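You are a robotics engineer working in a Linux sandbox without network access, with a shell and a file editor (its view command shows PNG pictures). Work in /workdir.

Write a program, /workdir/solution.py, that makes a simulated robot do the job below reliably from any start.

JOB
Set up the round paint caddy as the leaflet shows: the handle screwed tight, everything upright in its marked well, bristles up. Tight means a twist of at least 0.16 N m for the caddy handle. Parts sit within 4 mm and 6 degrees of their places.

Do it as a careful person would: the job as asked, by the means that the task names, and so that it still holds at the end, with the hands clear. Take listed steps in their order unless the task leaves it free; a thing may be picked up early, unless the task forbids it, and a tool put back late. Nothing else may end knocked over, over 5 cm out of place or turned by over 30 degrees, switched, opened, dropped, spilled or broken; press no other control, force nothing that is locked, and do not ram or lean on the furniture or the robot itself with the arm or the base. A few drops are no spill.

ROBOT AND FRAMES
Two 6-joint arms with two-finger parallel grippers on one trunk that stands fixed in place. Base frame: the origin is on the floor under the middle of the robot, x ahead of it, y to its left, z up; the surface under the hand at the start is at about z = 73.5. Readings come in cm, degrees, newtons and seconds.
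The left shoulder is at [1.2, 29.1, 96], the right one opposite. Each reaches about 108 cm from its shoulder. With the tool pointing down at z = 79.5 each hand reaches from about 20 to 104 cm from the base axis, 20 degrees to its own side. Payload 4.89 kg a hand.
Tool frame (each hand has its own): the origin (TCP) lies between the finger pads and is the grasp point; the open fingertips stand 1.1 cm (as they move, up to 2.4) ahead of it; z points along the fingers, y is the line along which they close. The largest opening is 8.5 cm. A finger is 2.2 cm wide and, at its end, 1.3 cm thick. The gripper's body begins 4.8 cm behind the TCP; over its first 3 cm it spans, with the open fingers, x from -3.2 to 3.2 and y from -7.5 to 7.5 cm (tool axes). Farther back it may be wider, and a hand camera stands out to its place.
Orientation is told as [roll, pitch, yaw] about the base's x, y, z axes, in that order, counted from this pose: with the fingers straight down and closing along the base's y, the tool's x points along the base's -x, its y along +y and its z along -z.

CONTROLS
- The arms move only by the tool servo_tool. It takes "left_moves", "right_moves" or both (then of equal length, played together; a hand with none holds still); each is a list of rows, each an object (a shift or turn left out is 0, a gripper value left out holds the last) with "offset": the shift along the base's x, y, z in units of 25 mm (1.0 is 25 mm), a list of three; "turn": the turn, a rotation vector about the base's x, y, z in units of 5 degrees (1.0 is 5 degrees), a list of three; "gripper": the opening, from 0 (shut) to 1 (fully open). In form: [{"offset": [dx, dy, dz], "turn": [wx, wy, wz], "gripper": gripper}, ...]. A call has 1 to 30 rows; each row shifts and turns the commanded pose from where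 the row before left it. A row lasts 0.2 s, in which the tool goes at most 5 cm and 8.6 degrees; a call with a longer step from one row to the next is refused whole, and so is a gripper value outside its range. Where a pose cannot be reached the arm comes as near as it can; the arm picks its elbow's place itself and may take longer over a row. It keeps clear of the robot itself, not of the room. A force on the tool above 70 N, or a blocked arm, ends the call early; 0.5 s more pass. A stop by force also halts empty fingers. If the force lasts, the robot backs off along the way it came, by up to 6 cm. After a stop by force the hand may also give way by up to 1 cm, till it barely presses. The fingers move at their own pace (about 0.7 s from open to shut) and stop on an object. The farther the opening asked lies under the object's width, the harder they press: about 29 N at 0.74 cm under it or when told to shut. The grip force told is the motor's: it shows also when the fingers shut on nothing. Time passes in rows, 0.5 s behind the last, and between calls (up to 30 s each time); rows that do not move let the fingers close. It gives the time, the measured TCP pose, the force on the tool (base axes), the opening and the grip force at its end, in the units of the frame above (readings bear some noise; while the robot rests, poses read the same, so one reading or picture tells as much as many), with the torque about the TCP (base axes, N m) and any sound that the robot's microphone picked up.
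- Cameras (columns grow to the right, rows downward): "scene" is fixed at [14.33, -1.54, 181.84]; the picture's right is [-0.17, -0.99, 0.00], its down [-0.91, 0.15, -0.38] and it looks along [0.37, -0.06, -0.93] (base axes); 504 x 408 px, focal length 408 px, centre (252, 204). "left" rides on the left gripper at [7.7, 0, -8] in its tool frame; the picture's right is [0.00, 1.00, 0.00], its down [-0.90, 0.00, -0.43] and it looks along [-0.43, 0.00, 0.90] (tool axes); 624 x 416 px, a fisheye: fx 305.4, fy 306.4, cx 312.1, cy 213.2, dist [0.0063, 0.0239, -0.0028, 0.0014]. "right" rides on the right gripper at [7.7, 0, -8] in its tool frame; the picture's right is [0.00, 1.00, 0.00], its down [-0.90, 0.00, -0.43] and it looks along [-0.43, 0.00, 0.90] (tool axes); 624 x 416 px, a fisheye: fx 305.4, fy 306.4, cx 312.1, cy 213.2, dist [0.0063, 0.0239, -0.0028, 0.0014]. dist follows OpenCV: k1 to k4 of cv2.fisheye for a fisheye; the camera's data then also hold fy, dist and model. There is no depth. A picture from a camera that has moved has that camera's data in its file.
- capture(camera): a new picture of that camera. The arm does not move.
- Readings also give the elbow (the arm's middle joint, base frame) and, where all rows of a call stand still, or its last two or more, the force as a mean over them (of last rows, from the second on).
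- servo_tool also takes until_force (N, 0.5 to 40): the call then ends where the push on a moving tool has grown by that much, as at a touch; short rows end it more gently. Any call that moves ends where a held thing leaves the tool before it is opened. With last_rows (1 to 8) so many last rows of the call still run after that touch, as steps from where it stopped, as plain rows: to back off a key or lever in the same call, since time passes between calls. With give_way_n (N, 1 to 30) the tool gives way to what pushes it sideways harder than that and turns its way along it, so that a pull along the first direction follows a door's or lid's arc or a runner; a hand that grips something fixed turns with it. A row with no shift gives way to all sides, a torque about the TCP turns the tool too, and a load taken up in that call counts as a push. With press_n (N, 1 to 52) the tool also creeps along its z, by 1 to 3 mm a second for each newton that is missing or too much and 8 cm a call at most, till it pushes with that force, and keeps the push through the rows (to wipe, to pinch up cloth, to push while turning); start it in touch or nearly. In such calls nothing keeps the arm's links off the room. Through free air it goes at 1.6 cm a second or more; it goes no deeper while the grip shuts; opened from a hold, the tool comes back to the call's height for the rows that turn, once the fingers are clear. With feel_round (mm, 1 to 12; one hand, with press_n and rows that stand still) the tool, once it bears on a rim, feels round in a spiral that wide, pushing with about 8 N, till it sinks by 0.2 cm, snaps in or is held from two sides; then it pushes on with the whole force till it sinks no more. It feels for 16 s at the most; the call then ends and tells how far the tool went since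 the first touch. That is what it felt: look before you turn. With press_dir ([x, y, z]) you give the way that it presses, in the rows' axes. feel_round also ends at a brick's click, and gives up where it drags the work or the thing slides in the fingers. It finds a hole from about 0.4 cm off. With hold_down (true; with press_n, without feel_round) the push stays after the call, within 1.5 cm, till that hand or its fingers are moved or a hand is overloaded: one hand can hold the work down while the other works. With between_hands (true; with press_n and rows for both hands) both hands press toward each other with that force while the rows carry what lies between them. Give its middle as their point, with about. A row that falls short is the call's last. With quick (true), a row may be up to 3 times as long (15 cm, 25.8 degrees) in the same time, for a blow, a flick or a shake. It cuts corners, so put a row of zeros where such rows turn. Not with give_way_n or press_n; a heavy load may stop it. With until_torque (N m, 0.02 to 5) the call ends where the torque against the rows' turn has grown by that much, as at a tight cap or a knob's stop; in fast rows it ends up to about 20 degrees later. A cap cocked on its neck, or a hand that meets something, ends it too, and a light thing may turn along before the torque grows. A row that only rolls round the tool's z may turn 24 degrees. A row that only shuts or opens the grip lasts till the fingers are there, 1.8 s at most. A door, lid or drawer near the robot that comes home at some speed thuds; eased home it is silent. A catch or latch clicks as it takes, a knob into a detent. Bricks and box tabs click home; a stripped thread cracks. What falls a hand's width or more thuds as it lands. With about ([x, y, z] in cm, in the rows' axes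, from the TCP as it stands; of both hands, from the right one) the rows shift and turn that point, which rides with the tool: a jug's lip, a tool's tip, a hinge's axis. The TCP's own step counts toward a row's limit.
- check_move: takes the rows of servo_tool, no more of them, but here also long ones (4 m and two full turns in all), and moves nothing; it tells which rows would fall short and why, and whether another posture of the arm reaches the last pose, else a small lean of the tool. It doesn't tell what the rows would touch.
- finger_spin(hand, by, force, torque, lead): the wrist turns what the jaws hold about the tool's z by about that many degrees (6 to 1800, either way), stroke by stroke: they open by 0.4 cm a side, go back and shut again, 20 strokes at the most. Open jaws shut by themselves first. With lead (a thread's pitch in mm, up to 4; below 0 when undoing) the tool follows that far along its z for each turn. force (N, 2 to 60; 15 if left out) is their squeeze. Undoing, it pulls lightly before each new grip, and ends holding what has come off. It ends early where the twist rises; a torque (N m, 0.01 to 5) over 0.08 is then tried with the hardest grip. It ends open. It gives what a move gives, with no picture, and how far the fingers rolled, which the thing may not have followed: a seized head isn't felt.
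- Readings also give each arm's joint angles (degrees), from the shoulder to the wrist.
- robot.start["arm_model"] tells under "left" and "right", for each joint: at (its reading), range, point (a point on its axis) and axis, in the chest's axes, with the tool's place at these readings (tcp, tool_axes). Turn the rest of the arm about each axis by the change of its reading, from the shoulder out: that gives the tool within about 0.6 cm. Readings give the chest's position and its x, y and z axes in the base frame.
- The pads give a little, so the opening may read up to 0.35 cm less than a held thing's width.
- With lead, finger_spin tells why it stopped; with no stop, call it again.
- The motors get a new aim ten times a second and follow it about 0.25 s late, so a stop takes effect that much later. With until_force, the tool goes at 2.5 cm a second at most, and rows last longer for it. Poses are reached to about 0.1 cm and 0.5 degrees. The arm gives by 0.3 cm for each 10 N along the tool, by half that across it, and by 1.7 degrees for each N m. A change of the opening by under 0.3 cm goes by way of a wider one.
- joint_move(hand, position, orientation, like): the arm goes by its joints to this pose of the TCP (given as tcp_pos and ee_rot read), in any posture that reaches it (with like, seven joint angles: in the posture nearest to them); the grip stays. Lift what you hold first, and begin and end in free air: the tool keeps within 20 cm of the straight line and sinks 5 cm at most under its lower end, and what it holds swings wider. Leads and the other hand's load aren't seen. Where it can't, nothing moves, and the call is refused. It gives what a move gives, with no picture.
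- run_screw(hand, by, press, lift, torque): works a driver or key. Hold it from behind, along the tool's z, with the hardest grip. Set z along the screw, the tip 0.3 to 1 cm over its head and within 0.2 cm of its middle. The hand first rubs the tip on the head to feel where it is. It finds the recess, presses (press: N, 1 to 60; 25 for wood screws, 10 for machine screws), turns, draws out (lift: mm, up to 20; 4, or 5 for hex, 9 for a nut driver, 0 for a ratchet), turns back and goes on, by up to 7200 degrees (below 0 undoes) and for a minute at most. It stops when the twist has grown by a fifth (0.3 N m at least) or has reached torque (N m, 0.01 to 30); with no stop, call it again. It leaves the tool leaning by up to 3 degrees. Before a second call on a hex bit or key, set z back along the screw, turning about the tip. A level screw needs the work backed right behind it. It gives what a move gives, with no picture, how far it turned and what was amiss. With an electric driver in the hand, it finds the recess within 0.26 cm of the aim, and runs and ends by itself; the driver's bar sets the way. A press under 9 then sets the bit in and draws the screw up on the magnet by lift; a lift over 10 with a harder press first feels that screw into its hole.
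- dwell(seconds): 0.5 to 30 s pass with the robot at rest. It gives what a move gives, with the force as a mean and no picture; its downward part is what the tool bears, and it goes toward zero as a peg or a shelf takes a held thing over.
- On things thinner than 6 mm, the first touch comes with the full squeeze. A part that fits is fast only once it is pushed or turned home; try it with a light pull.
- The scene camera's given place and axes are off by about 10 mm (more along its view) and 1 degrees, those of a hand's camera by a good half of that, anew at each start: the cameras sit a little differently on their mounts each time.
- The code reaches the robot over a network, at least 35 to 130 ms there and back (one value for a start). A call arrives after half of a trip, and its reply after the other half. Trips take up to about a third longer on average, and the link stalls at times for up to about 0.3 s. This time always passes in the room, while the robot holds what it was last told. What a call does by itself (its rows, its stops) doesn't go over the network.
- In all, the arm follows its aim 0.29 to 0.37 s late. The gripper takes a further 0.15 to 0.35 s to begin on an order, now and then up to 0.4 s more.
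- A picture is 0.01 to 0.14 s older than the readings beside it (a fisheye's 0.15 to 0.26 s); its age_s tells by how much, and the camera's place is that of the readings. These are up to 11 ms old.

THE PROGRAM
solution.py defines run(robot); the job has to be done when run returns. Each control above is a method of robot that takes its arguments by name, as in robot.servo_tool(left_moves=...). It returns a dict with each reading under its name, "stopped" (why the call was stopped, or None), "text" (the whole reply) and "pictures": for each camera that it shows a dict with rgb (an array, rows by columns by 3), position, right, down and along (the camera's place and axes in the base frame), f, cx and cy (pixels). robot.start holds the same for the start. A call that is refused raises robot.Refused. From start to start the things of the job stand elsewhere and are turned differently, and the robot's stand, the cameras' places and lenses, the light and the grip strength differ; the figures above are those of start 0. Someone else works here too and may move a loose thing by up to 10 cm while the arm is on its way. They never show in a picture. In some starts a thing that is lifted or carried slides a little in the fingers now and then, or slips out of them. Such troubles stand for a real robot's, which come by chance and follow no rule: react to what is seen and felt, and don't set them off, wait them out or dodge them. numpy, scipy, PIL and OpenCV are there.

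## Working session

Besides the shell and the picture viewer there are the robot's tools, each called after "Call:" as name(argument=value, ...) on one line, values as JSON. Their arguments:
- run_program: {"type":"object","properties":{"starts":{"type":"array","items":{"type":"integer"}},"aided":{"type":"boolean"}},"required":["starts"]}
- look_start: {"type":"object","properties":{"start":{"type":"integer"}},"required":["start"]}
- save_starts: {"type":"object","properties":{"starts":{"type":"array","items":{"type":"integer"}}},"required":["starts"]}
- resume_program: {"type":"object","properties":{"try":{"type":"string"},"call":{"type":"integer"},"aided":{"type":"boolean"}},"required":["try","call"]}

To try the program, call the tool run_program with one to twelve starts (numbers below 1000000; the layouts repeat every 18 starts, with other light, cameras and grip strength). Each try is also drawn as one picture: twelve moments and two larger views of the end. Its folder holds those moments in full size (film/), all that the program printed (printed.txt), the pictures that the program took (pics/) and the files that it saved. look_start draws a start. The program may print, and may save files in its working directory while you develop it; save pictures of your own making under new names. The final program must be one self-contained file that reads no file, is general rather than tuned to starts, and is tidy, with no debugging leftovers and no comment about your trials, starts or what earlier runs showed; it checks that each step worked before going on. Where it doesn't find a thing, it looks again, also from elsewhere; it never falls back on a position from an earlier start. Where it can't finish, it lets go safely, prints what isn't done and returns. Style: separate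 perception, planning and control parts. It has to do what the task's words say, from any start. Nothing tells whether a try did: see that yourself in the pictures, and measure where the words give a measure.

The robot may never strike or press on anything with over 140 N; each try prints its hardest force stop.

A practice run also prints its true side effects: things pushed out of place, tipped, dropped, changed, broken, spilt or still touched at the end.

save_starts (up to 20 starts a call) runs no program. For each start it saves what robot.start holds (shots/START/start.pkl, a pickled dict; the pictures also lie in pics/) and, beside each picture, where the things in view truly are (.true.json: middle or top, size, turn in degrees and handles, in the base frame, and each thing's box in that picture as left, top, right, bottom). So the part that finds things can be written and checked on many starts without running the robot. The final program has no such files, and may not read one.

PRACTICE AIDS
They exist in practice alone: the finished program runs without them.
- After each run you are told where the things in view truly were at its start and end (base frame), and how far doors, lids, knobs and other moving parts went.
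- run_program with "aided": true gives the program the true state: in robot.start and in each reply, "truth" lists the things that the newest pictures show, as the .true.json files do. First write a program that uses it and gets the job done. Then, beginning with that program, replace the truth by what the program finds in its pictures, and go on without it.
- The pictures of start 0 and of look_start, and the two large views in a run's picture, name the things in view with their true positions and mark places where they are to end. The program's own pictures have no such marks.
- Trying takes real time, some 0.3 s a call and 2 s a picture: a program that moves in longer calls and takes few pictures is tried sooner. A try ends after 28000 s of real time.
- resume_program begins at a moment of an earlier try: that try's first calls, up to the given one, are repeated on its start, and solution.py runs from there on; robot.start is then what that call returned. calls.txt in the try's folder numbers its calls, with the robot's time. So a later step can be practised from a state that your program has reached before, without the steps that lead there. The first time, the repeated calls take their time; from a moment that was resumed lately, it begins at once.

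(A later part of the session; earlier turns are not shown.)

```bash
cd /workdir && cat src/p1b_table.py src/p1c_parts.py
```

```text
# ======================================================================================
# Perception: the table
# ======================================================================================

def find_corner(views, caddy):
    """The table's front left corner: where its grey top ends against the brown floor.
    Gives the corner and the weaker of the two edges' contrasts."""
    step = 0.25
    grid = level_grid(caddy.place[:2] - (42.0, 30.0), caddy.place[:2] + (8.0, 85.0), step, TABLE_Z)
    browns = []
    for view in views:
        pixels = view.project(grid)
        colours = np.log(view.read(view.rgb, pixels) + 4.0)
        brown, seen = colours[..., 0] - colours[..., 2], view.shows(pixels)
        browns.append(np.where(seen, brown, np.nan))

    def edge(window, axis, sign):
        slopes = np.concatenate([np.diff(brown[window], axis=axis) for brown in browns], axis=1 - axis)
        seen = np.isfinite(slopes).sum(axis=1 - axis)
        mean = np.nansum(np.clip(sign * slopes, -0.15, 0.15), axis=1 - axis) / np.maximum(seen, 30)
        contrast = ndimage.uniform_filter1d(mean, 5) * 5
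        return int(np.argmax(contrast)), float(contrast.max())

    front, front_contrast = edge(np.s_[:120, :300], 0, -1.0)
    left, left_contrast = edge(np.s_[front + 6:front + 70, 280:], 1, 1.0)
    return Pose(grid[front, 280 + left] + (step / 2, step / 2, 0.0)), min(front_contrast, left_contrast)


def table_points(corner, caddy, step):
    """Points of the table's top that the furniture and the caddy leave bare."""
    points = corner @ level_grid((1.5, -105.0), (37.0, -1.5), step, 0.0).reshape(-1, 3)
    local = points - corner.place
    bare = (local[:, 0] < 22.5) | (local[:, 1] < -48.0)
    return points[bare & (length((points - caddy.place)[:, :2]) > CADDY_RADIUS + 2.0)]


def table_colour(view, points, blockers):
    """The colour in which the view shows the table at these points, or None if it shows too little of it."""
    pixels = view.project(points)
    seen = view.shows(pixels) & (length(points - view.camera().place) < 65.0)
    seen[seen] = ~hidden(view, points[seen], blockers)
    return np.median(view.read(view.rgb, pixels[seen]), axis=0) if seen.sum() >= 25 else None


# ======================================================================================
# Perception: the parts
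# ======================================================================================

class Mesh:
    """A part's surface as rings of small faces."""

    def __init__(self, part):
        self.part = part
        rings, colours = [(0.0, 0.0)], []
        for half_width, z, colour in part.profile + ((0.0, part.height, "top"),):
            count = int(np.ceil(np.hypot(half_width - rings[-1][0], z - rings[-1][1]) / 0.45))
            rings += [tuple(ring) for ring in np.linspace(rings[-1], (half_width, z), count + 1)[1:]]
            colours += [colour] * count
        widths, heights = np.array(rings).T
        around = heading(np.arange(0, 360, 11.25 if part.radius > 0.5 else 30.0))
        depths = widths
        if part.flat:
            around = np.array([(x, y, 0.0) for x, y in [(1, k) for k in np.linspace(-1, 1, 9)]])
            around, depths = np.vstack([around, -around]), np.minimum(widths * 10.0, BRUSH_HALF_THICK)
            widths = np.maximum(widths, part.half_width(heights) * (widths == 0))
        self.corners = around * np.column_stack([depths, widths, 0 * widths])[:, None] + heights[:, None, None] * Z
        following = np.roll(self.corners, -1, axis=1)
        self.middles = (self.corners[:-1] + self.corners[1:] + following[:-1] + following[1:]) / 4
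        self.normals = unit(cross(following[1:] - self.corners[:-1], self.corners[1:] - following[:-1]))
        self.colours = np.array(colours)

    def covers(self, points, eye):
        """Which of its own points the part hides from an eye; all in the part's frame."""
        sight = points[:, None] + unit(eye - points)[:, None] * np.arange(0.4, 13.0, 0.5)[:, None]
        z = sight[..., 2]
        x, y = np.abs(sight[..., 0]) / self.part.half_depth(z), np.abs(sight[..., 1]) / self.part.half_width(z)
        size = np.maximum(x, y) if self.part.flat else np.hypot(x, y)
        return ((size < 0.94) & (z > 0.05) & (z < self.part.height - 0.05)).any(axis=1)

    def facing(self, eye):
        return (unit(eye - self.middles) * self.normals).sum(axis=-1)

    def outline(self, eye):
        """Points of the silhouette, of sharp edges and of borders between colours, with their tangents and
        outward directions."""
        front, corners = self.facing(eye) > 0, self.corners
        following = np.roll(corners, -1, axis=1)
        sharp = (self.normals * np.roll(self.normals, 1, axis=1)).sum(axis=-1) < 0.3
        along = (front != np.roll(front, 1, axis=1)) | (front & sharp)
        level = (front[:-1] != front[1:]) | (front[1:] & (self.colours[:-1] != self.colours[1:])[:, None])
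        starts = np.vstack([corners[:-1][along], corners[1:-1][level]])
        ends = np.vstack([corners[1:][along], following[1:-1][level]])
        inner = np.vstack([np.where(front[..., None], self.middles, np.roll(self.middles, 1, axis=1))[along],
                           np.where(front[1:, :, None], self.middles[1:], self.middles[:-1])[level]])
        points = (starts + ends) / 2
        seen = ~self.covers(points, eye) & (length(ends - starts) > 0.05)
        return points[seen], unit(ends - starts)[seen], unit(points - inner)[seen]


@lru_cache(maxsize=None)
def mesh_of(part):
    return Mesh(part)


def surface_colours(view, part, pose, blockers=()):
    """The colours that a view shows on a part's surface, with the heights of those places on the part."""
    mesh, eye = mesh_of(part), pose.inverse() @ view.camera().place
    points = mesh.middles[mesh.facing(eye) > 0.35]
    pixels = view.project(pose @ points)
    seen = view.shows(pixels) & ~mesh.covers(points, eye)
    seen[seen] = ~hidden(view, pose @ points[seen], blockers)
    return view.colours(pixels[seen]), points[seen, 2]


MARKS = {                           # heights on a part at which its colours tell it, the clearest first
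    "handle": (9.9, 6.0, 4.0, 2.0, 0.3),
    "beaker": (2.8, 4.8, 0.9),
    "pot": (5.8, 3.4, 1.2),
    "jar": (6.6, 4.3, 1.5),
    "glitter": (9.0, 9.8, 8.4),
    "metallic": (9.0, 9.8, 8.1),
    "wide chip brush": (9.6, 0.7, 3.8, 6.5, 12.1, 14.0, 16.1),
    "narrow chip brush": (9.6, 0.7, 3.8, 6.5, 12.1, 14.0, 16.1),
    "round brush": (7.0, 1.0, 4.5, 9.5, 11.0, 13.8),
}


def likeness(views, part, feet, axes, blockers=()):
    """How well the pictures' colours agree with a part that has its foot and its axis in each of these places.
    Its colours have to show across its width, and not beside it."""
    total, weight = np.zeros(len(feet)), np.zeros(len(feet))
    marks = MARKS[part.kind]
    for view in views:
        shown = view.shows(view.project(np.stack([feet + axes * z for z in (min(marks), max(marks))]))).any(axis=0)
        foot, axis = feet[shown], axes[shown]
        side = unit(cross(axis, Z if part.flat else view.camera().place - foot))
        front = cross(side, axis)
        for z in marks:
            colour, width, middle = part.colour_at(z), part.half_width(z), foot + axis * z
            face = middle + front * part.half_depth(z) * 0.8
            inside = view.project(np.stack([face - 0.6 * width * side, face + 0.6 * width * side]))
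            score = view.likeness(colour, inside).mean(axis=0)
            if colour in COLOURS or colour == "black":
                outside = view.project(np.stack([middle - (width + 0.7) * side, middle + (width + 0.7) * side]))
                score *= 1.0 - 0.8 * view.likeness(colour, outside).mean(axis=0)
            seen = (view.shows(inside).all(axis=0) & ~hidden(view, face, blockers)) * (2.0 if z == marks[0] else 1.0)
            total[shown] += seen * score
            weight[shown] += seen
    return total / np.maximum(weight + 1.0, min(len(views), 2) * (len(marks) + 1.0) * (0.5 if blockers else 1.0))


def guess_poses(views, part, spots, directions, count):
    """The likeliest poses of a part that has its clearest mark at one of the spots and points in one of the
    directions."""
    mark = MARKS[part.kind][0]
    if len(directions) > 1:
        total, seen = np.zeros(len(spots)), np.zeros(len(spots))
        for view in views:
            pixels = view.project(spots)
            shown = view.shows(pixels)
            total, seen = total + shown * view.likeness(part.colour_at(mark), pixels), seen + shown
        share = total / np.maximum(seen, min(len(views), 2))
        best = np.argsort(-share)[:100000 // len(directions)]
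        spots = spots[best[share[best] > 0.25]]
    axes = np.tile(directions, (len(spots), 1))
    feet = np.repeat(spots, len(directions), axis=0) - axes * mark
    scores, poses = likeness(views, part, feet, axes), []
    while len(poses) < count and len(scores) and scores.max() > 0.2:
        best = np.argmax(scores)
        poses.append(Pose(feet[best], axes_from(axes[best], cross(axes[best], Z) + 1e-6 * Y)))
        apart = length(feet - feet[best]) + 4.0 * length(axes - axes[best])
        scores[apart < 2.5] = 0.0
    return poses


def shifts(*vectors):
    return [np.r_[vector, 0.0, 0.0, 0.0] for vector in vectors]


def turns(*rotation_vectors):
    return [np.r_[0.0, 0.0, 0.0, vector] for vector in rotation_vectors]


def fit_part(views, part, pose, freedoms, pivot=None, blockers=(), stiffness=0.3):
    """Fits a part's outline to the pictures. Each freedom is a shift and a turn about the pivot, as far as the
    pose may be off. Gives the pose and the share of the outline in sight that fits."""
    freedoms = np.array(freedoms).reshape(-1, 6)
    pivot = pose @ (Z * part.height / 2) if pivot is None else pivot

    def moved(values):
        shift, rotation = np.split(values @ freedoms, 2)
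        return Pose(pivot + shift, turn(rotation)) @ pose.shifted(-pivot)

    def outlines(values):
        """For each view: the outline's pixels, its normals and how the pixels move with each freedom."""
        now = moved(values)
        for view in views:
            local, tangents, outward = mesh_of(part).outline(now.inverse() @ view.camera().place)
            pixels, normals = pixel_normals(view, now @ local, outward @ now.axes.T, tangents @ now.axes.T)
            seen = view.shows(pixels)
            seen[seen] = ~hidden(view, now @ local[seen], [*blockers, *view.other_hand])
            slopes = [(view.project(moved(values + 0.01 * step) @ local[seen]) - pixels[seen]) / 0.01
                      for step in np.eye(len(values))]
            if seen.sum() >= 8:
                yield view, pixels[seen], normals[seen], np.reshape(slopes, (len(values), seen.sum(), 2))

    values = np.zeros(len(freedoms))
    for span, blur in ((1.0, 3.0), (0.35, 1.8), (0.12, 1.2)):
        seen_outlines = list(outlines(values))
        travel = np.max([np.abs(slopes).max(axis=(1, 2)) for *_, slopes in seen_outlines] + [0.0 * values], axis=0)
        count = int(np.clip(np.prod(2.0 + 2.0 * span * travel / blur), 50, 5000))
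        tried = np.vstack([0.0 * values, np.random.default_rng(0).uniform(-span, span, (count, len(values)))])
        scores = -stiffness * ((values + tried) ** 2).sum(axis=1)
        for view, pixels, normals, slopes in seen_outlines:
            scores += view.edginess(pixels + np.tensordot(tried, slopes, 1), normals, blur).sum(axis=1)
        values = values + tried[np.argmax(scores)]

    share = 0.0
    for reach in (3.0, 2.0):
        rates, offsets, in_sight = [np.zeros((0, len(values)))], [[]], 0
        for view, pixels, normals, slopes in outlines(values):
            edges, strength = find_edges(view, pixels, normals, reach,
                                         lambda colours, rise: length(rise / (colours + 0.05)))
            used, in_sight = strength > 0.045, in_sight + len(pixels)
            rates.append((slopes * normals).sum(axis=-1).T[used])
            offsets.append(((edges - pixels) * normals).sum(axis=1)[used])
        rates, offsets, step = np.vstack(rates), np.concatenate(offsets), 0.0 * values
        for _ in range(6):
            weighted = rates.T / (1.0 + (offsets - rates @ step) ** 2)
            step = np.linalg.solve(weighted @ rates + stiffness * 10.0 * np.eye(len(values)),
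                                   weighted @ offsets - stiffness * 10.0 * values)
        values, share = values + step, (np.abs(offsets - rates @ step) < 1.3).sum() / max(in_sight, 30)
    return moved(values), float(share)


def axis_points(part, pose):
    return pose @ (Z * np.linspace(0.5, part.height - 0.5, 12)[:, None])


def best_views(views, part, pose, count):
    """The views that show a part best: whole, from near and from above."""
    def worth(view):
        sight = view.camera().place - points[6]
        return view.shows(view.project(points)).mean() ** 3 * (0.3 + unit(sight)[2]) / length(sight)

    points = axis_points(part, pose)
    return sorted((view for view in views if worth(view) > 0.0), key=worth, reverse=True)[:count]


def upright(pose):
    return pose.z[2] > 0.97


def examine(views, part, guess, blockers):
    """Refines the pose of a part that stands or lies somewhere. Gives the pose and how well the pictures bear
    it out, from 0 to 1. From a single picture, the part's height and slope are taken as they are."""
    views, across = best_views(views, part, guess, 4), unit(cross(guess.z, Z))
    freedoms = shifts(X, Y) if upright(guess) else shifts(0.55 * across, cross(across, Z)) + turns(5.0 * Z)
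    pose, share = fit_part(views, part, guess, freedoms, blockers=blockers)
    if len(views) > 1 and not upright(guess) and share > 0.3:
        freedoms = shifts(0.5 * X, 0.5 * Y, 0.8 * Z) + turns(2.0 * Z, 7.0 * across) + turns(15.0 * pose.z) * part.flat
        sloping, sloping_share = fit_part(views, part, pose, freedoms, blockers=blockers)
        if sloping_share > share + 0.15:
            pose, share = sloping, sloping_share
    return pose, share * float(likeness(views, part, pose.place[None], pose.z[None], blockers)[0])


def wrong_paint(views, part, pose, blockers):
    """How badly a bottle's body fits the paint that this part holds, from 0 to 1. Pearl is warmer than silver,
    and paler when set against the cap, which has the same light."""
    if part.kind not in ("glitter", "metallic"):
        return 0.0
    golds, pearls = [], []
    for view in best_views(views, part, pose, 5):
        colours, heights = surface_colours(view, part, pose, blockers)
        body, cap = (np.log(colours[(heights > low) & (heights < high)] + 0.05) for low, high in ((2, 7), (8.2, 10)))
        grey = body[colour_match("silver", body) > 0.5]
        if len(body) >= 15:
            golds.append(colour_match("gold", body).mean())
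        if len(grey) >= 15 and len(cap) >= 5:
            pearls.append(np.median(grey.mean(axis=1)) - np.median(cap[:, 0]) + 2.5 * np.median(grey[:, 0] - grey[:, 2]))
    gold = ramp(np.mean(golds), 0.05, 0.5) if golds else 0.5
    pearl = ramp(np.mean(pearls), -0.67, 0.33) if pearls else 0.5
    if part.kind == "glitter":
        pearl = 0.0
    return float(1.0 - {"gold": gold, "pearl": (1 - gold) * pearl, "silver": (1 - gold) * (1 - pearl)}[part.colour_at(3.0)])
```

```bash
cd /workdir && cat src/p1d_scene.py src/p2a_arm.py
```

```text
# ======================================================================================
# Perception: what is where
# ======================================================================================

BELIEVABLE = 0.33                   # the least that pictures have to bear out of a part


class Scene:
    """What is known of the table and the things on it."""

    def __init__(self, corner, caddy):
        self.corner, self.caddy = corner, caddy
        self.loose = {}             # part: the pose in which it was last seen
        self.seated = set()
        self.missing = set(PARTS)   # not seen yet, or not found again where they were
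        self.rails = []             # of the brush rest

    def pose_of(self, part):
        return self.caddy @ seat_of(part) if part in self.seated else self.loose[part]

    def note(self, part, pose):
        self.loose[part] = pose
        self.missing.discard(part)
        self.seated.discard(part)

    def note_seated(self, part):
        self.forget(part)
        self.seated.add(part)

    def forget(self, part):
        self.loose.pop(part, None)
        self.missing.discard(part)
        self.seated.discard(part)

    def supposing(self, part, pose):
        """The scene as it would be with a part in another pose."""
        scene = Scene(self.corner, self.caddy)
        scene.loose, scene.seated, scene.missing = dict(self.loose), set(self.seated), set(self.missing)
        scene.rails = self.rails
        scene.note(part, pose)
        return scene

    def note_rest(self):
        """The rest's two rails run across under the brushes as they first lie."""
        for part in set(BRUSHES) & set(self.loose):
            pose = Pose(self.loose[part].place, axes_from(Z, self.loose[part].z)).at_height(TABLE_Z)
            self.rails += [box((-4.5, y - 0.5, 0.0), (4.5, y + 0.5, REST_HEIGHT)).moved(pose) for y in RAILS]

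    def supports(self):
        """What parts may rest on: the caddy, the table and the brush rest."""
        caddy = rod(self.caddy.place, self.caddy.place - Z * CADDY_HEIGHT, CADDY_RADIUS)
        return [caddy, furniture(self.corner)[0]] + self.rails

    def headroom(self):
        """The space over the table in which a part may stand unnoticed."""
        return box((0.0, 0.0, 0.0), (45.0, -125.0, TALLEST_VESSEL)).moved(self.corner)

    def parts(self, but=()):
        known = [part for part in PARTS if part not in but and (part in self.seated or part in self.loose)]
        return [solid.moved(self.pose_of(part)) for part in known for solid in part.solids()]

    def things(self, but=()):
        stud = rod(self.caddy.place, self.caddy.place + Z * STUD_HEIGHT, 0.5)
        return furniture(self.corner)[1:] + self.parts(but) + [stud] * (HANDLE not in but)

    def blockers(self, but=()):
        """What may hide a part from a camera."""
        return self.supports()[:1] + furniture(self.corner)[2:5] + self.parts({*but, *self.missing})

    def empty_wells(self):
        return [part for part in PARTS[1:] if part not in self.seated]


def stances(scene, part, near):
    """The ways in which a part may rest, the most usual first: spots for its clearest mark, and directions.
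    It is sought leaning only around the place `near`."""
    mark, depth = MARKS[part.kind][0], float(part.half_depth(part.height / 2) if part.is_brush else part.radius)
    flat_ground = scene.corner @ level_grid((0.0, -112.0), (44.0, 0.0), 0.45, 0.0).reshape(-1, 3)
    on_caddy = length((flat_ground - scene.caddy.place)[:, :2]) < CADDY_RADIUS
    ground = flat_ground + Z * CADDY_HEIGHT * on_caddy[:, None]
    wells = np.array([scene.caddy @ seat_of(other).place for other in PARTS if other not in scene.seated])
    level = heading(np.arange(0, 360, 5.0 if part.is_brush else 10.0))
    standing = (np.vstack([ground, wells]) + Z * mark, Z[None])
    lying = (ground + Z * depth, level)
    on_rest = (flat_ground[~on_caddy] + Z * (REST_HEIGHT + depth), level)
    yield from (on_rest, lying) if part.is_brush else (standing, lying)
    if part.is_brush:
        yield wells + Z * mark, Z[None]
    if near is not None:
        around = flat_ground[length((flat_ground - near)[:, :2]) < 22.0][::2]
        slopes = np.radians([-50.0, -36.0, -24.0, -12.0, 12.0, 24.0, 36.0, 50.0, 64.0, 77.0])
        yield (np.vstack([around + Z * z for z in np.arange(1.0, 13.0, 1.0)]),
               np.vstack([heading(np.arange(0, 360, 9.0 / np.cos(a))) * np.cos(a) + Z * np.sin(a) for a in slopes]))


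def sightings(scene, views, kin, near):
    """Poses at which the views show parts of one kind in places that nothing else fills, with their qualities."""
    part, found = kin[0], []
    filled = furniture(scene.corner) + scene.parts(scene.missing)
    for rank, (spots, directions) in enumerate(stances(scene, part, near)):
        for solid in filled:
            spots = spots[solid.distance(spots) > 0.2]
        for guess in guess_poses(views, part, spots, directions, len(kin) + 3):
            pose, quality = examine(views, part, guess, scene.blockers())
            if quality > BELIEVABLE and gap(axis_points(part, pose), filled) > 0.1:
                found.append((quality * (0.85 if rank else 1.0), part, pose))
        if sum(quality > BELIEVABLE + 0.1 for quality, _, _ in apart(found)) >= len(kin):
            break
    return found


def apart(found):
    """The best of sightings that overlap."""
    kept, filled = [], []
    for quality, part, pose in sorted(found, key=lambda sighting: -sighting[0]):
        if gap(axis_points(part, pose), filled) > 0.1:
            kept.append((quality, part, pose))
            filled += [solid.moved(pose) for solid in part.solids()]
    return kept


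def find_missing(scene, views, near=None):
    """Seeks the missing parts in the views, and notes those that it finds."""
    kinds = {}
    for part in PARTS:
        if part in scene.missing:
            kinds.setdefault(part.kind, []).append(part)
    found = apart([sighting for kin in kinds.values() for sighting in sightings(scene, views, kin, near)])
    for kind, kin in kinds.items():
        poses = [pose for _, part, pose in found if part.kind == kind][:len(kin)]
        misfit = np.array([[wrong_paint(views, part, pose, scene.blockers()) for part in kin] for pose in poses])
        for row, column in zip(*linear_sum_assignment(misfit.reshape(len(poses), len(kin)))):
            if misfit[row, column] < (0.9 if len(poses) == len(kin) else 0.4):
                scene.note(kin[column], poses[row])


def in_plain_sight(scene, view, part):
    points = axis_points(part, scene.pose_of(part))
    seen = view.shows(view.project(points)) & ~hidden(view, points, scene.blockers([part]))
    return seen.mean() > 0.6 and seen[-3] and length(points[5] - view.camera().place) < 48.0


def recheck(scene, views, wanted=None):
    """Refits the loose parts that the views show, and in any case the wanted one; those that are gone become
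    missing."""
    for part in PARTS:
        if part in scene.loose:
            showing = [view for view in views if part is wanted or in_plain_sight(scene, view, part)]
            if showing:
                pose, quality = examine(showing, part, scene.loose[part], scene.blockers([part]))
                if quality > BELIEVABLE - 0.08:
                    scene.note(part, pose)
                else:
                    scene.missing.add(part)


def track_caddy(scene, view, in_the_way):
    """Refits the caddy in a picture from near. Gives whether it is still about where it was."""
    pose, share = fit_caddy([view], scene.caddy, scene.empty_wells(), blockers=scene.parts() + in_the_way)
    if share > 0.6:
        scene.caddy = pose
    return share > 0.6


def relocate_caddy(scene, views):
    """Seeks the caddy around its last place. Gives whether it was found."""
    before = scene.caddy
    rough, _ = spot_caddy(views, before.place[:2] - 13.0, before.place[:2] + 13.0)
    for guess in (before, rough, caddy_pose(*rough.place[:2], bearing(before.x))):
        scene.caddy = guess
        pose, share = fit_caddy(views, guess, scene.empty_wells(), reaches=(14, 8, 5, 3, 2), blockers=scene.parts())
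        if share > 0.6:
            scene.caddy = pose
            return True
    scene.caddy = before
    return False


def seat_error(scene, views, part):
    """How far a part is from its seat, how far it leans, and how well the pictures bear that out."""
    seat, blockers = scene.caddy @ seat_of(part), scene.blockers([part])
    views = best_views(views, part, seat, 3)
    freedoms = shifts(Z * 1.0) + turns(4.0 * X, 4.0 * Y) * part.is_brush + shifts(0.3 * X, 0.3 * Y) * (len(views) > 1)
    pose, share = fit_part(views, part, seat, freedoms, seat.place + Z * WELL_DEPTH / 2, blockers)
    quality = share * likeness(views, part, pose.place[None], pose.z[None], blockers)[0]
    return length(pose.place - seat.place), angle_between(pose.z, Z), quality


def sits_well(scene, views, part):
    offset, lean, quality = seat_error(scene, views, part)
    return quality > 0.2 and offset < 0.45 and lean < 6.0


SMALL_SLACK = (0.25, 0.25, 2.0)


def fit_held(views, part, tool, held, slack, blockers):
    """Refits a part that is between the pads, where it can slide and swing about the line along which they close.
    `held` is its pose in the tool's frame; `slack` tells how far it may be off across and along the fingers, and
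    how far it may have swung. Gives its new pose in that frame and the share of its outline that fits."""
    freedoms = shifts(tool.x * slack[0], tool.z * slack[1]) + turns(tool.y * slack[2])
    pose, share = fit_part(views, part, tool @ held, freedoms, tool.place, blockers)
    return tool.inverse() @ pose, share


def locate_held(views, part, tool, held, blockers):
    """Like fit_held, for a part that may have slid or swung far."""
    best = fit_held(views, part, tool, held, (0.5, 0.5, 4.0), blockers)
    for swing in (0.0, -12.0, 12.0, -24.0, 24.0, -36.0, 36.0):
        if best[1] < 0.6 or not swing:
            rough, _ = fit_held(views, part, tool, Pose(axes=turn(Y * swing)) @ held, (0.9, 1.6, 7.0), blockers)
            found = fit_held(views, part, tool, rough, SMALL_SLACK, blockers)
            best = found if found[1] > best[1] + 0.03 else best
    return best


def picture_shift(view, part, held, other):
    """By how many pixels two poses of a held part differ in the holding hand's picture."""
    points = axis_points(part, Pose())
    pixels, other_pixels = (view.project(view.tool @ pose @ points) for pose in (held, other))
    seen = view.shows(pixels)
    return float(length(pixels - other_pixels)[seen].max(initial=0.0))


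# ======================================================================================
# Planning: what the arms reach, and what they would touch
# ======================================================================================

@dataclass
class Posture:
    """An arm with its elbow up: its joints' places, from the shoulder to the wrist."""
    chain: list
    stretch: float                  # from the shoulder to the forearm's end
    roll: float                     # the last joint
    bend: float                     # the last but one, 0 with the tool square to the elbow's axis

    @property
    def strain(self):
        """How awkward the posture is; infinite if the arm cannot take it."""
        if not (26.0 < self.stretch < 81.0 and abs(self.roll) < 166.0 and abs(self.bend) < 68.0):
            return np.inf
        return (0.5 * max(0.0, self.stretch - 76.0) + 0.2 * max(0.0, 34.0 - self.stretch)
                + (self.roll / 130.0) ** 2 + (self.bend / 55.0) ** 2)


def posture(hand, tool):
    side = SIDE[hand]
    base = BASE_AXIS * (1.0, side, 1.0)
    wrist = tool.place - TOOL_LENGTH * tool.z
    span = max(length((wrist - base)[:2]), WRIST_OFFSET + 0.1)
    ahead = heading(bearing(wrist - base) + side * np.degrees(np.arcsin(WRIST_OFFSET / span)))
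    across = cross(Z, ahead)
    link = unit(cross(tool.z, across))
    inward = -side * WRIST_OFFSET * across
    forearm_end = wrist - WRIST_LINK * link - inward
    stretch = float(length(forearm_end - base))
    cosine = (stretch ** 2 + UPPER_ARM ** 2 - FOREARM ** 2) / (2 * stretch * UPPER_ARM)
    elbow = base + UPPER_ARM * turn(-across * np.degrees(np.arccos(np.clip(cosine, -1, 1)))) @ unit(forearm_end - base)
    roll = np.degrees(np.arctan2(cross(link, tool.x) @ tool.z, -link @ tool.x))
    return Posture([base + inward, elbow + inward, elbow, forearm_end, forearm_end + inward, wrist],
                   stretch, float(roll), float(np.degrees(np.arcsin(np.clip(tool.z @ across, -1, 1)))))


LINK_RADII = (6.5, 6.5, 5.0, 5.0, 5.0)


def arm_solids(hand, tool, opening):
    """A whole arm as an obstacle."""
    chain = posture(hand, tool).chain
    links = [rod(a - 5.0 * unit(b - a), b + 5.0 * unit(b - a), r) for a, b, r in zip(chain, chain[1:], LINK_RADII)]
    return links + [solid.moved(tool) for solid in hand_solids(opening)]


@lru_cache(maxsize=None)
def hand_points(opening):
    return np.vstack([solid.surface(0.7 if index < 8 else 1.5) for index, solid in enumerate(hand_solids(opening))])


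def gap(points, obstacles, enough=4.0):
    """The least distance between points and obstacles, counted up to `enough`."""
    bounds = np.reshape([solid.bounds for solid in obstacles], (-1, 2, 3))
    within = (bounds[:, 0] < points.max(axis=0) + enough) & (bounds[:, 1] > points.min(axis=0) - enough)
    least = enough
    for index in np.flatnonzero(within.all(axis=1)):
        low, high = bounds[index]
        near = ((points > low - max(least, 0.0)) & (points < high + max(least, 0.0))).all(axis=1)
        if near.any():
            least = min(least, obstacles[index].distance(points[near]).min())
    return float(least)


def clearance(hand, tools, opening, obstacles, load=None, enough=4.0):
    """The least room that the arm, the hand and its load (points in the tool's frame) have at these poses."""
    local = hand_points(round(opening, 1))
    if load is not None:
        local = np.vstack([local, load])
    least = enough
    for tool in tools:
        chain = np.array(posture(hand, tool).chain[2:])
        spine = (chain[:-1] + np.linspace(0.0, 1.0, 8)[:, None, None] * np.diff(chain, axis=0)).reshape(-1, 3)
        least = min(least, gap(tool @ local, obstacles, least), gap(spine, obstacles, least + 6.0) - 6.0)
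        if least < 0.0:
            break
    return least


def sweep(hand, start, end, shares=None):
    """Poses on the straight way between two, with the wrist rolling the way that its joint allows."""
    swing = turn_vector(turn_onto(start.z, end.z))
    twist = turn_vector(start.axes.T @ turn(-swing) @ end.axes)[2]
    wanted = posture(hand, start).roll - posture(hand, end).roll
    twist = wanted + wrapped(twist - wanted)
    if shares is None:
        steps = max(length(end.place - start.place) / 2.5, np.hypot(length(swing), twist) / 12.0)
        shares = np.linspace(0.0, 1.0, int(steps) + 2)[1:]
    return [Pose(start.place + s * (end.place - start.place), turn(swing * s) @ start.axes @ turn(Z * twist * s))
            for s in shares]


def strain(hand, *tools):
    return max(posture(hand, tool).strain for tool in tools)


def camera_pose(place, yaw, dip):
    """The tool pose that puts the hand's camera at a place, looking `dip` degrees under the horizon."""
    axes = tool_axes(yaw, 64.5 - dip)
    return Pose(np.array(place) - axes @ CAMERA_IN_TOOL.place, axes)


def parked(hand):
    return Pose((48.0, SIDE[hand] * 52.0, 107.0), FINGERS_DOWN)


@lru_cache(maxsize=None)
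def parked_arm(hand):
    return arm_solids(hand, parked(hand), FULL_OPENING)


ROUTE_ROOM = 1.8


def route(hand, start, goal, opening, obstacles, avoid=(), load=None):
    """The corners of a low, clear way that leads up, across and down, or None if there is none.
    What is to be avoided counts only on the way across."""
    def clear(corners, solids, room):
        tools = [tool for a, b in zip(corners, corners[1:]) for tool in sweep(hand, a, b)]
        return (strain(hand, *tools) < np.inf
                and all(clearance(hand, [tool], opening, solids, load, room + 0.01) > room for tool in tools[::-1]))

    def way_up(end, room, height):
        for back in (0.0 * X, -5.0 * X, -6.0 * end.z, -10.0 * X, -12.0 * end.z, -16.0 * X):
            aside = end.shifted(back)
            top = aside.at_height(max(height, aside.place[2]))
            for corners in ([end, top], [end, aside, top])[:1 + back.any()]:
                if clear([top, top], across, ROUTE_ROOM) and clear(corners, obstacles, room):
                    return corners
        return None

    across = [*obstacles, *avoid]
    rooms = [clearance(hand, [end], opening, obstacles, load, 1.1) * 0.9 - 0.02 for end in (start, goal)]
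    ways = []
    for height in np.arange(min(start.place[2], goal.place[2]), 122.0, 2.5):
        if ways and height > min(ways)[0]:
            break
        up, down = (way_up(end, room, height) for end, room in zip((start, goal), rooms))
        if up and down and clear([up[-1], down[-1]], across, ROUTE_ROOM):
            detour = sum(length((way[-1].place - way[0].place)[:2]) + len(way) - 2 for way in (up, down))
            ways.append((height + detour, height, up[1:] + down[::-1]))
    return min(ways)[2] if ways else None


def vantages(hand, target, sights, distance, obstacles):
    """Tool poses from which the hand's camera looks at a target, for those of the sights (yaw and dip)
    that the arm can take and that nothing blocks."""
    for yaw, dip in sights:
        back = Z * np.sin(np.radians(dip)) - heading(yaw) * np.cos(np.radians(dip))
        tool = camera_pose(target + distance * back, yaw, dip)
        if strain(hand, tool) < 4.0 and clearance(hand, [tool], FULL_OPENING, obstacles) > 2.5:
            if gap(target + back * np.arange(7.0, distance)[:, None], obstacles) > 0.3:
                yield tool
```

```bash
cd /workdir && cat src/p2b_plans.py src/p3a_robot.py
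```

```text
# ======================================================================================
# Planning: grasps and transfers
# ======================================================================================

STANDOFF = 7.0                      # from where the fingers come in, and to where they go back
HOVER = 2.2                         # of a part over its well or the stud
GRIP_HEIGHTS = {                    # where on a part the fingers may take it, the best first
    "handle": (10.4, 9.8), "beaker": (5.7, 4.3), "pot": (5.8, 4.5), "jar": (5.7, 4.7),
    "glitter": (7.3, 6.3), "metallic": (7.3, 6.3),
    "wide chip brush": (12.9,), "narrow chip brush": (12.9,), "round brush": (12.9,),
}
AWKWARD = 6.0                       # a hold that costs more is worth a detour
GIVING_HEIGHTS = (6.0, 4.7, 7.2)         # on a brush's handle, to pass it to the other hand


@dataclass
class Hold:
    """A hand at a part."""
    hand: str
    part: Part
    pose: Pose                      # the part's
    tool: Pose
    cost: float = 0.0

    @cached_property
    def held(self):
        """The part's pose in the tool's frame once the pads have centred and squared it."""
        loose = self.tool.inverse() @ self.pose
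        height = -loose.place @ loose.z
        axis = unit(loose.z * (1.0, 0.0, 1.0))
        wide = loose.y
        if self.part.flat:
            wide = max((Y, -Y, cross(axis, Y), -cross(axis, Y)), key=lambda side: side @ loose.y)
        return Pose((loose @ (Z * height)) * (1.0, 0.0, 1.0) - height * axis, axes_from(axis, wide))

    @cached_property
    def width(self):
        """The part's width between the pads."""
        pads = self.held.inverse() @ np.array([(x, 0.0, z) for x in (-0.8, 0.8) for z in (-1.4, 1.8)])
        heights = np.linspace(pads[:, 2].min(), pads[:, 2].max(), 12)
        on_flats = self.part.flat and abs(self.held.y[1]) < 0.7
        return 2.0 * float((self.part.half_depth if on_flats else self.part.half_width)(heights).max())

    @property
    def opening(self):
        """The opening with which the fingers come and go."""
        return self.width + (0.9 if self.part.is_brush else 1.6)

    @property
    def load(self):
        """Points of the part's surface in the tool's frame."""
        return self.held @ surface_of(self.part)

    def at(self, pose):
        """The same grasp with the part in another pose."""
        return Hold(self.hand, self.part, pose, pose @ self.held.inverse())


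@lru_cache(maxsize=None)
def surface_of(part):
    return np.vstack([solid.surface(0.7) for solid in part.solids()])


def grasp(hand, part, pose, height, lean, spin):
    """A hold whose fingers meet the part's axis at a height and lean away from it, drawn back as far as it
    takes to keep the fingertips off the table, or None if they would then miss the part."""
    hold = Hold(hand, part, pose, pose @ Pose(Z * height, tool_axes(spin, lean)))
    tool, reach = hold.tool, fingertip_reach(hold.width)
    tips = np.array(list(product((-1.1, 1.1), np.array([-0.5, 0.5]) * hold.opening + (-1.3, 1.3), [reach])))
    back = max((TABLE_Z + 0.02 - (tool @ tips)[:, 2].min()) / max(-tool.z[2], 0.1), 0.0)
    if part.is_brush and lean > 50.0:
        back = max(back, reach - 0.75)
    if back > reach - 0.2:
        return None
    return Hold(hand, part, pose, tool.drawn_back(back), 1.2 / (reach - back) + lean / 40.0 * upright(pose))


def lifted(scene, hold):
    """The tool's pose with the part just free of what it rests on or in."""
    foot = hold.pose.place
    if length((foot - scene.caddy.place)[:2]) > CADDY_RADIUS or hold.pose.z[2] < 0.8:
        return hold.tool.drawn_back(0.8 / max(-hold.tool.z[2], 0.4))
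    return hold.tool.shifted(Z * (CADDY_TOP + STUD_HEIGHT * (hold.part is HANDLE) + HOVER - foot[2]))


def best_hold(scene, holds, limit=np.inf):
    """The hold that suits the arm best and has most room for the fingers' way and the part's, or None."""
    def effort(hold):
        return hold.cost + strain(hold.hand, hold.tool, hold.tool.drawn_back(STANDOFF), lifted(scene, hold))

    best = None
    for cost, hold in sorted(((effort(hold), hold) for hold in holds if hold), key=lambda pair: pair[0]):
        if cost >= limit:
            break
        hand, tool = hold.hand, hold.tool
        things = scene.things([hold.part]) + scene.supports()[:1] + parked_arm(OTHER[hand])
        way_in = [tool.drawn_back(back) for back in np.linspace(0.0, STANDOFF, 5)]
        room = clearance(hand, way_in, hold.opening, things, enough=1.4)
        if room > 0.25:
            room = clearance(hand, sweep(hand, tool, lifted(scene, hold)), hold.width, things, enough=room)
        cost += 1.3 / max(room, 0.01) - 1.3 / 1.4
        if room > 0.25 and cost < limit and all(clearance(hand, [tool], opening, scene.supports(), enough=1.0) > 0.0
                                                for opening in (hold.width, hold.opening)):
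            best, limit = Hold(hand, hold.part, hold.pose, tool, cost), cost
    return best


def pick_options(scene, part, hand, heights, leans):
    """For each height and lean, the best hold on a part where it is."""
    pose = scene.loose[part]
    spins = [spin for spin in range(0, 360, 2 if part.is_brush else 15) if not part.flat or (spin + 14) % 90 <= 28]
    for (rank, height), lean in product(enumerate(heights), leans):
        holds = [grasp(hand, part, pose, height, lean, spin) for spin in spins
                 if (pose.axes @ tool_axes(spin, lean))[2, 2] < -0.3]
        for hold in filter(None, holds):
            hold.cost += 1.5 * rank + 1.5 * (1.0 + hold.tool.z[2]) + 4.0 * abs(hold.tool.y[2])
        hold = best_hold(scene, holds)
        if hold:
            yield hold


def placement(scene, hold, pose, limit=np.inf):
    """The best way to bring a part, held like this, into a pose."""
    return best_hold(scene, [hold.at(pose.spun(spin)) for spin in range(0, 360, 180 if hold.part.flat else 15)], limit)


def seating(scene, hold, limit=np.inf):
    if hold.part is HANDLE and angle_between(hold.held.z, -Z) > 3.0:
        return None                 # it is screwed in about the fingers' direction
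    return placement(scene, hold, scene.caddy @ seat_of(hold.part), limit)


def can_carry(scene, start, end):
    hand, part = start.hand, start.part
    obstacles = scene.things([part]) + scene.supports()
    return bool(route(hand, lifted(scene, start), lifted(scene, end), start.width, obstacles, load=start.load))


def plan_direct(scene, part, limit):
    """The hold with which one hand can take a part and seat it, or None."""
    plans = []
    for leans in ((0, 15, 30), (45, 60)):
        for hand in HANDS:
            for pick in pick_options(scene, part, hand, GRIP_HEIGHTS[part.kind], leans):
                place = seating(scene, pick, min([cost + 3.0 for cost, _, _ in plans] + [limit]) - pick.cost)
                if place:
                    plans.append((pick.cost + place.cost, pick, place))
        for _, pick, place in sorted(plans, key=lambda plan: plan[0]):
            if can_carry(scene, pick, place):
                return pick
    return None


def taking_holds(scene, part, hand):
    """The holds on a brush's head with which a hand can seat it, the best first."""
    seat, holds = scene.caddy @ seat_of(part), []
    for lean in (0, 10, 20, 30, 40, 50):
        hold = seating(scene, grasp(hand, part, seat, GRIP_HEIGHTS[part.kind][0], lean, 90))
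        if hold:
            hold.cost += lean / 40.0
            holds.append(hold)
    return sorted(holds, key=lambda hold: hold.cost)


def plan_meeting(scene, giving):
    """Where a brush, held like this, can be passed to the other hand, low over bare table.
    Gives the two holds there, or None."""
    part, giver, taker = giving.part, giving.hand, OTHER[giving.hand]
    obstacles = scene.things([part]) + scene.supports()
    gives = []
    for ahead, aside, height, swing, slope, spin in product(
            (10.0, 17.0), (20.0, 27.0), (88.0, 94.0), (-30, 0, 30, 60), (35, 55), range(0, 360, 30)):
        middle = np.array([scene.corner.place[0] + ahead, scene.caddy.place[1] + SIDE[giver] * aside, height])
        axis = heading(SIDE[taker] * (90 + swing)) * np.cos(np.radians(slope)) + Z * np.sin(np.radians(slope))
        give = giving.at(Pose(middle - axis * part.height / 2, axes_from(axis, X)).spun(spin))
        if give.tool.z[2] < -0.3:
            give.cost = strain(giver, give.tool) + (height + ahead / 2) / 10.0
            gives += [give] * bool(give.cost < np.inf)
    for taking in taking_holds(scene, part, taker)[:3]:
        crosswise = 0.0 if part.flat else bearing(giving.held.axes[1]) - bearing(taking.held.axes[1]) + 90.0
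        pairs = [(give, taking.at(give.pose.spun(crosswise + half))) for give in gives for half in (0.0, 180.0)]
        for give, take in sorted(pairs, key=lambda pair: pair[0].cost + strain(taker, pair[1].tool))[:40]:
            ways = [[hold.tool.drawn_back(back) for back in (0.0, 4.0, STANDOFF + 2.0)] for hold in (give, take)]
            if (strain(giver, *ways[0]) + strain(taker, *ways[1]) < np.inf
                    and clearance(giver, ways[0], give.opening, obstacles, give.load) > 2.5
                    and clearance(taker, ways[1], take.opening, obstacles) > 2.5
                    and clearance(taker, ways[1], take.opening, arm_solids(giver, give.tool, give.opening)) > 1.0):
                return give, take
    return None


def plan_passing(scene, part, limit):
    """The hold with which one hand can take a brush to pass it to the other, or None."""
    picks = []
    for hand in HANDS:
        for taking in taking_holds(scene, part, OTHER[hand])[:1]:
            if taking.cost < limit:
                picks += [(pick.cost + taking.cost, pick) for pick in pick_options(scene, part, hand, GIVING_HEIGHTS, [90])]
    for _, pick in sorted(picks, key=lambda option: option[0])[:4]:
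        meeting = plan_meeting(scene, pick)
        if meeting and can_carry(scene, pick, meeting[0]):
            return pick
    return None


def plan_pick(scene, part, limit=AWKWARD):
    """The hold with which to begin, if the part can be seated without being set down on the way."""
    return (plan_passing if part.is_brush else plan_direct)(scene, part, limit)


def resting_poses(scene, part):
    """Poses for a part on bare table, those with most room and nearest to the caddy's front first."""
    others = scene.things([part]) + scene.supports()[:1] + scene.rails
    spots = scene.corner @ level_grid((7.0, -100.0), (27.0, -10.0), 3.0, 0.0).reshape(-1, 3)
    room = np.min([solid.distance(spots + Z) for solid in others], axis=0)
    chosen = []
    for spot in spots[np.argsort(length(spots - scene.caddy.place + 10.0 * X) - 3.0 * np.minimum(room, 11.0))]:
        if len(chosen) < 8 and all(length(spot - other) > 7.0 for other in chosen):
            chosen.append(spot)
            poses = [Pose(spot)] if not part.is_brush else [
                Pose(spot + Z * BRUSH_HALF_THICK - axis * part.height / 2, axes_from(axis, cross(axis, Z)))
                for axis in (-Y, Y)]
            yield from (pose for pose in poses if gap(pose @ surface_of(part), others) > 2.5)


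def setting_down(scene, hold, pose):
    """The best way to leave a held part in a resting pose; a brush may have to be let go with its head raised."""
    if not hold.part.is_brush:
        return placement(scene, hold, pose)
    holds = []
    for slope, spin in product((0.0, 15.0, 30.0), range(0, 360, 90 if hold.part.flat else 6)):
        laid = hold.at(Pose(pose.place, turn(cross(pose.z, Z) * slope) @ pose.axes).spun(spin))
        lowest = (laid.tool @ np.vstack([hold.load, hand_points(round(hold.opening, 1))]))[:, 2].min()
        laid = hold.at(laid.pose.shifted(Z * (TABLE_Z + 0.1 - lowest)))
        laid.cost = 3.0 * ((laid.pose @ (Z * hold.part.height / 2))[2] - TABLE_Z) + 4.0 * abs(laid.tool.y[2])
        holds.append(laid)
    return best_hold(scene, holds)


def plan_relay(scene, part):
    """A hold with which a part can be taken, and a pose on the table from which it can be seated, or None."""
    heights = GIVING_HEIGHTS[:2] + GRIP_HEIGHTS[part.kind] if part.is_brush else GRIP_HEIGHTS[part.kind]
    picks = [pick for hand in HANDS for pick in pick_options(scene, part, hand, heights, range(0, 91, 15))]
    for pose in resting_poses(scene, part):
        for pick in sorted(picks, key=lambda pick: pick.cost)[:12]:
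            place = setting_down(scene, pick, pose)
            if place and can_carry(scene, pick, place):
                if plan_pick(scene.supposing(part, pose), part):
                    return pick, pose
                break
    return None


def plan_transfer(scene, part):
    """The next move of a part: the hold that takes it, and the pose to leave it in, or None for its seat."""
    pick = plan_pick(scene, part)
    transfer = (pick, None) if pick else plan_relay(scene, part) or (plan_pick(scene, part, 100.0), None)
    if not transfer[0]:
        raise Trouble(f"no hand can take the {part.name} where it is")
    return transfer


def plan_showing(scene, hold):
    """Where to hold a part so that the other hand sees it from the side. Gives the two tool poses."""
    hand, watcher = hold.hand, OTHER[hold.hand]
    obstacles = scene.things([hold.part]) + scene.supports() + [scene.headroom()]
    across = -90.0 * SIDE[watcher]
    for aside, swing, half in product((20.0, 8.0, -4.0), (0.0, -25.0, 25.0), (0.0, 180.0)):
        foot = (scene.corner.place[0] + 9.0, scene.caddy.place[1] + SIDE[hand] * aside, TABLE_Z + TALLEST_VESSEL + 3.0)
        shown = hold.at(Pose(foot).spun(across + swing + half - bearing(hold.held.axes[1])))
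        if strain(hand, shown.tool) < 2.5 and clearance(hand, [shown.tool], hold.width, obstacles, hold.load) > 2.0:
            sights = product((across + swing, across + swing - 25.0, across + swing + 25.0), (25.0, 40.0))
            others = obstacles + arm_solids(hand, shown.tool, hold.width)
            for tool in vantages(watcher, shown.pose @ (Z * 3.0), sights, 24.0, others):
                return shown.tool, tool
    raise Trouble(f"the {hold.part.name} cannot be shown to the other hand")


# ======================================================================================
# Control: moves and readings
# ======================================================================================

ROW_SHIFT, ROW_TURN, MOST_ROWS = 2.5, 5.0, 30


class Arm:
    """One arm. It keeps count of the commanded pose, from which the robot counts each row."""

    def __init__(self, body, hand):
        self.body, self.hand = body, hand
        self.mount = np.zeros(6)
        self.aim = self.tool
        self.hold = None            # on the part that it carries
        self.sighted = None         # how its own camera last saw that part: its pose and the share that fitted

    def reading(self, name):
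        return np.array(self.body.state[f"{self.hand}_{name}"], float)

    @property
    def tool(self):
        angles = Rotation.from_euler("xyz", self.reading("ee_rot"), degrees=True)
        return Pose(self.reading("tcp_pos"), angles.as_matrix() @ FINGERS_DOWN)

    @property
    def opening(self):
        return float(self.reading("opening"))

    def carried(self):
        """The part in the fingers, as solids in the room."""
        return [solid.moved(self.tool @ self.hold.held) for solid in self.hold.part.solids()] if self.hold else []

    def play(self, rows, **options):
        """Plays rows. Gives the reason if the robot stopped early."""
        for first in range(0, len(rows), MOST_ROWS):
            stopped = self.body.call("servo_tool", **{f"{self.hand}_moves": rows[first:first + MOST_ROWS]}, **options)
            if not stopped and first + MOST_ROWS >= len(rows) and length(self.tool.place - self.aim.place) > 1.2:
                stopped = "the arm fell short"
            if stopped:
                self.aim = self.tool
                return stopped
        return None

    def rows_to(self, goal, stride):
        """Rows for a straight way that begins and ends gently; `stride` is the longest row."""
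        way = [self.aim] + sweep(self.hand, self.aim, goal)
        turned = sum(length(turn_vector(b.axes @ a.axes.T)) for a, b in zip(way, way[1:]))
        count = max(length(goal.place - self.aim.place) / stride, turned / min(7.5, 3.0 * stride))
        speeds = np.ones(1) if count < 0.5 else np.r_[0.4, np.ones(int(np.ceil(count - 0.8))), 0.4]
        rows = []
        for pose in sweep(self.hand, self.aim, goal, np.cumsum(speeds) / speeds.sum()):
            rows.append({"offset": ((pose.place - self.aim.place) / ROW_SHIFT).tolist(),
                         "turn": (turn_vector(pose.axes @ self.aim.axes.T) / ROW_TURN).tolist()})
            self.aim = pose
        return rows

    def move(self, *goals, stride=4.0, opening=None, **options):
        """Goes through the goals, pausing at each corner. Gives the reason if the robot stopped early."""
        rows = [row for goal in goals for row in self.rows_to(goal, stride) + [{}]][:-1]
        if opening is not None:
            rows[0]["gripper"] = opening / FULL_OPENING
        return self.play(rows, **options)

    def settle(self, goal, point=(0.0, 0.0, 0.0)):
        """Moves to a goal in free air and corrects until a point that rides with the tool is in its place."""
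        for _ in range(4):
            if length(self.tool @ point - goal @ point) < 0.07 and angle_between(self.tool.x, goal.x) < 0.8:
                self.aim = goal
                return
            self.aim = self.tool
            self.move(goal, stride=1.5)

    def grip(self, opening):
        self.play([{"gripper": float(np.clip(opening / FULL_OPENING, 0.0, 1.0))}])

    def spin(self, angle, torque):
        """Screws on what the fingers hold. Gives whether the twist rose to the torque."""
        self.body.call("finger_spin", hand=self.hand, by=angle, force=20.0, torque=torque, lead=np.sign(angle) * 1.0)
        self.aim = self.tool
        return "rose to the torque" in self.body.state["text"]

    def look(self):
        self.body.call("dwell", seconds=0.5)
        picture = self.body.robot.capture(camera=self.hand)["pictures"][self.hand]
        other = self.body.arms[OTHER[self.hand]]
        other_hand = [solid.moved(other.tool) for solid in hand_solids(other.opening)]
        return View(picture, self.hand, self.tool, self.opening, self.mount, other_hand)


class Body:
    """The robot with its latest readings."""

    def __init__(self, robot):
        self.robot, self.state = robot, robot.start
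        self.arms = {hand: Arm(self, hand) for hand in HANDS}

    def call(self, control, **arguments):
        try:
            self.state = getattr(self.robot, control)(**arguments)
        except self.robot.Refused as refusal:
            for arm in self.arms.values():
                arm.aim = arm.tool
            raise Trouble(f"{control} was refused: {refusal}") from refusal
        return self.state["stopped"]
```

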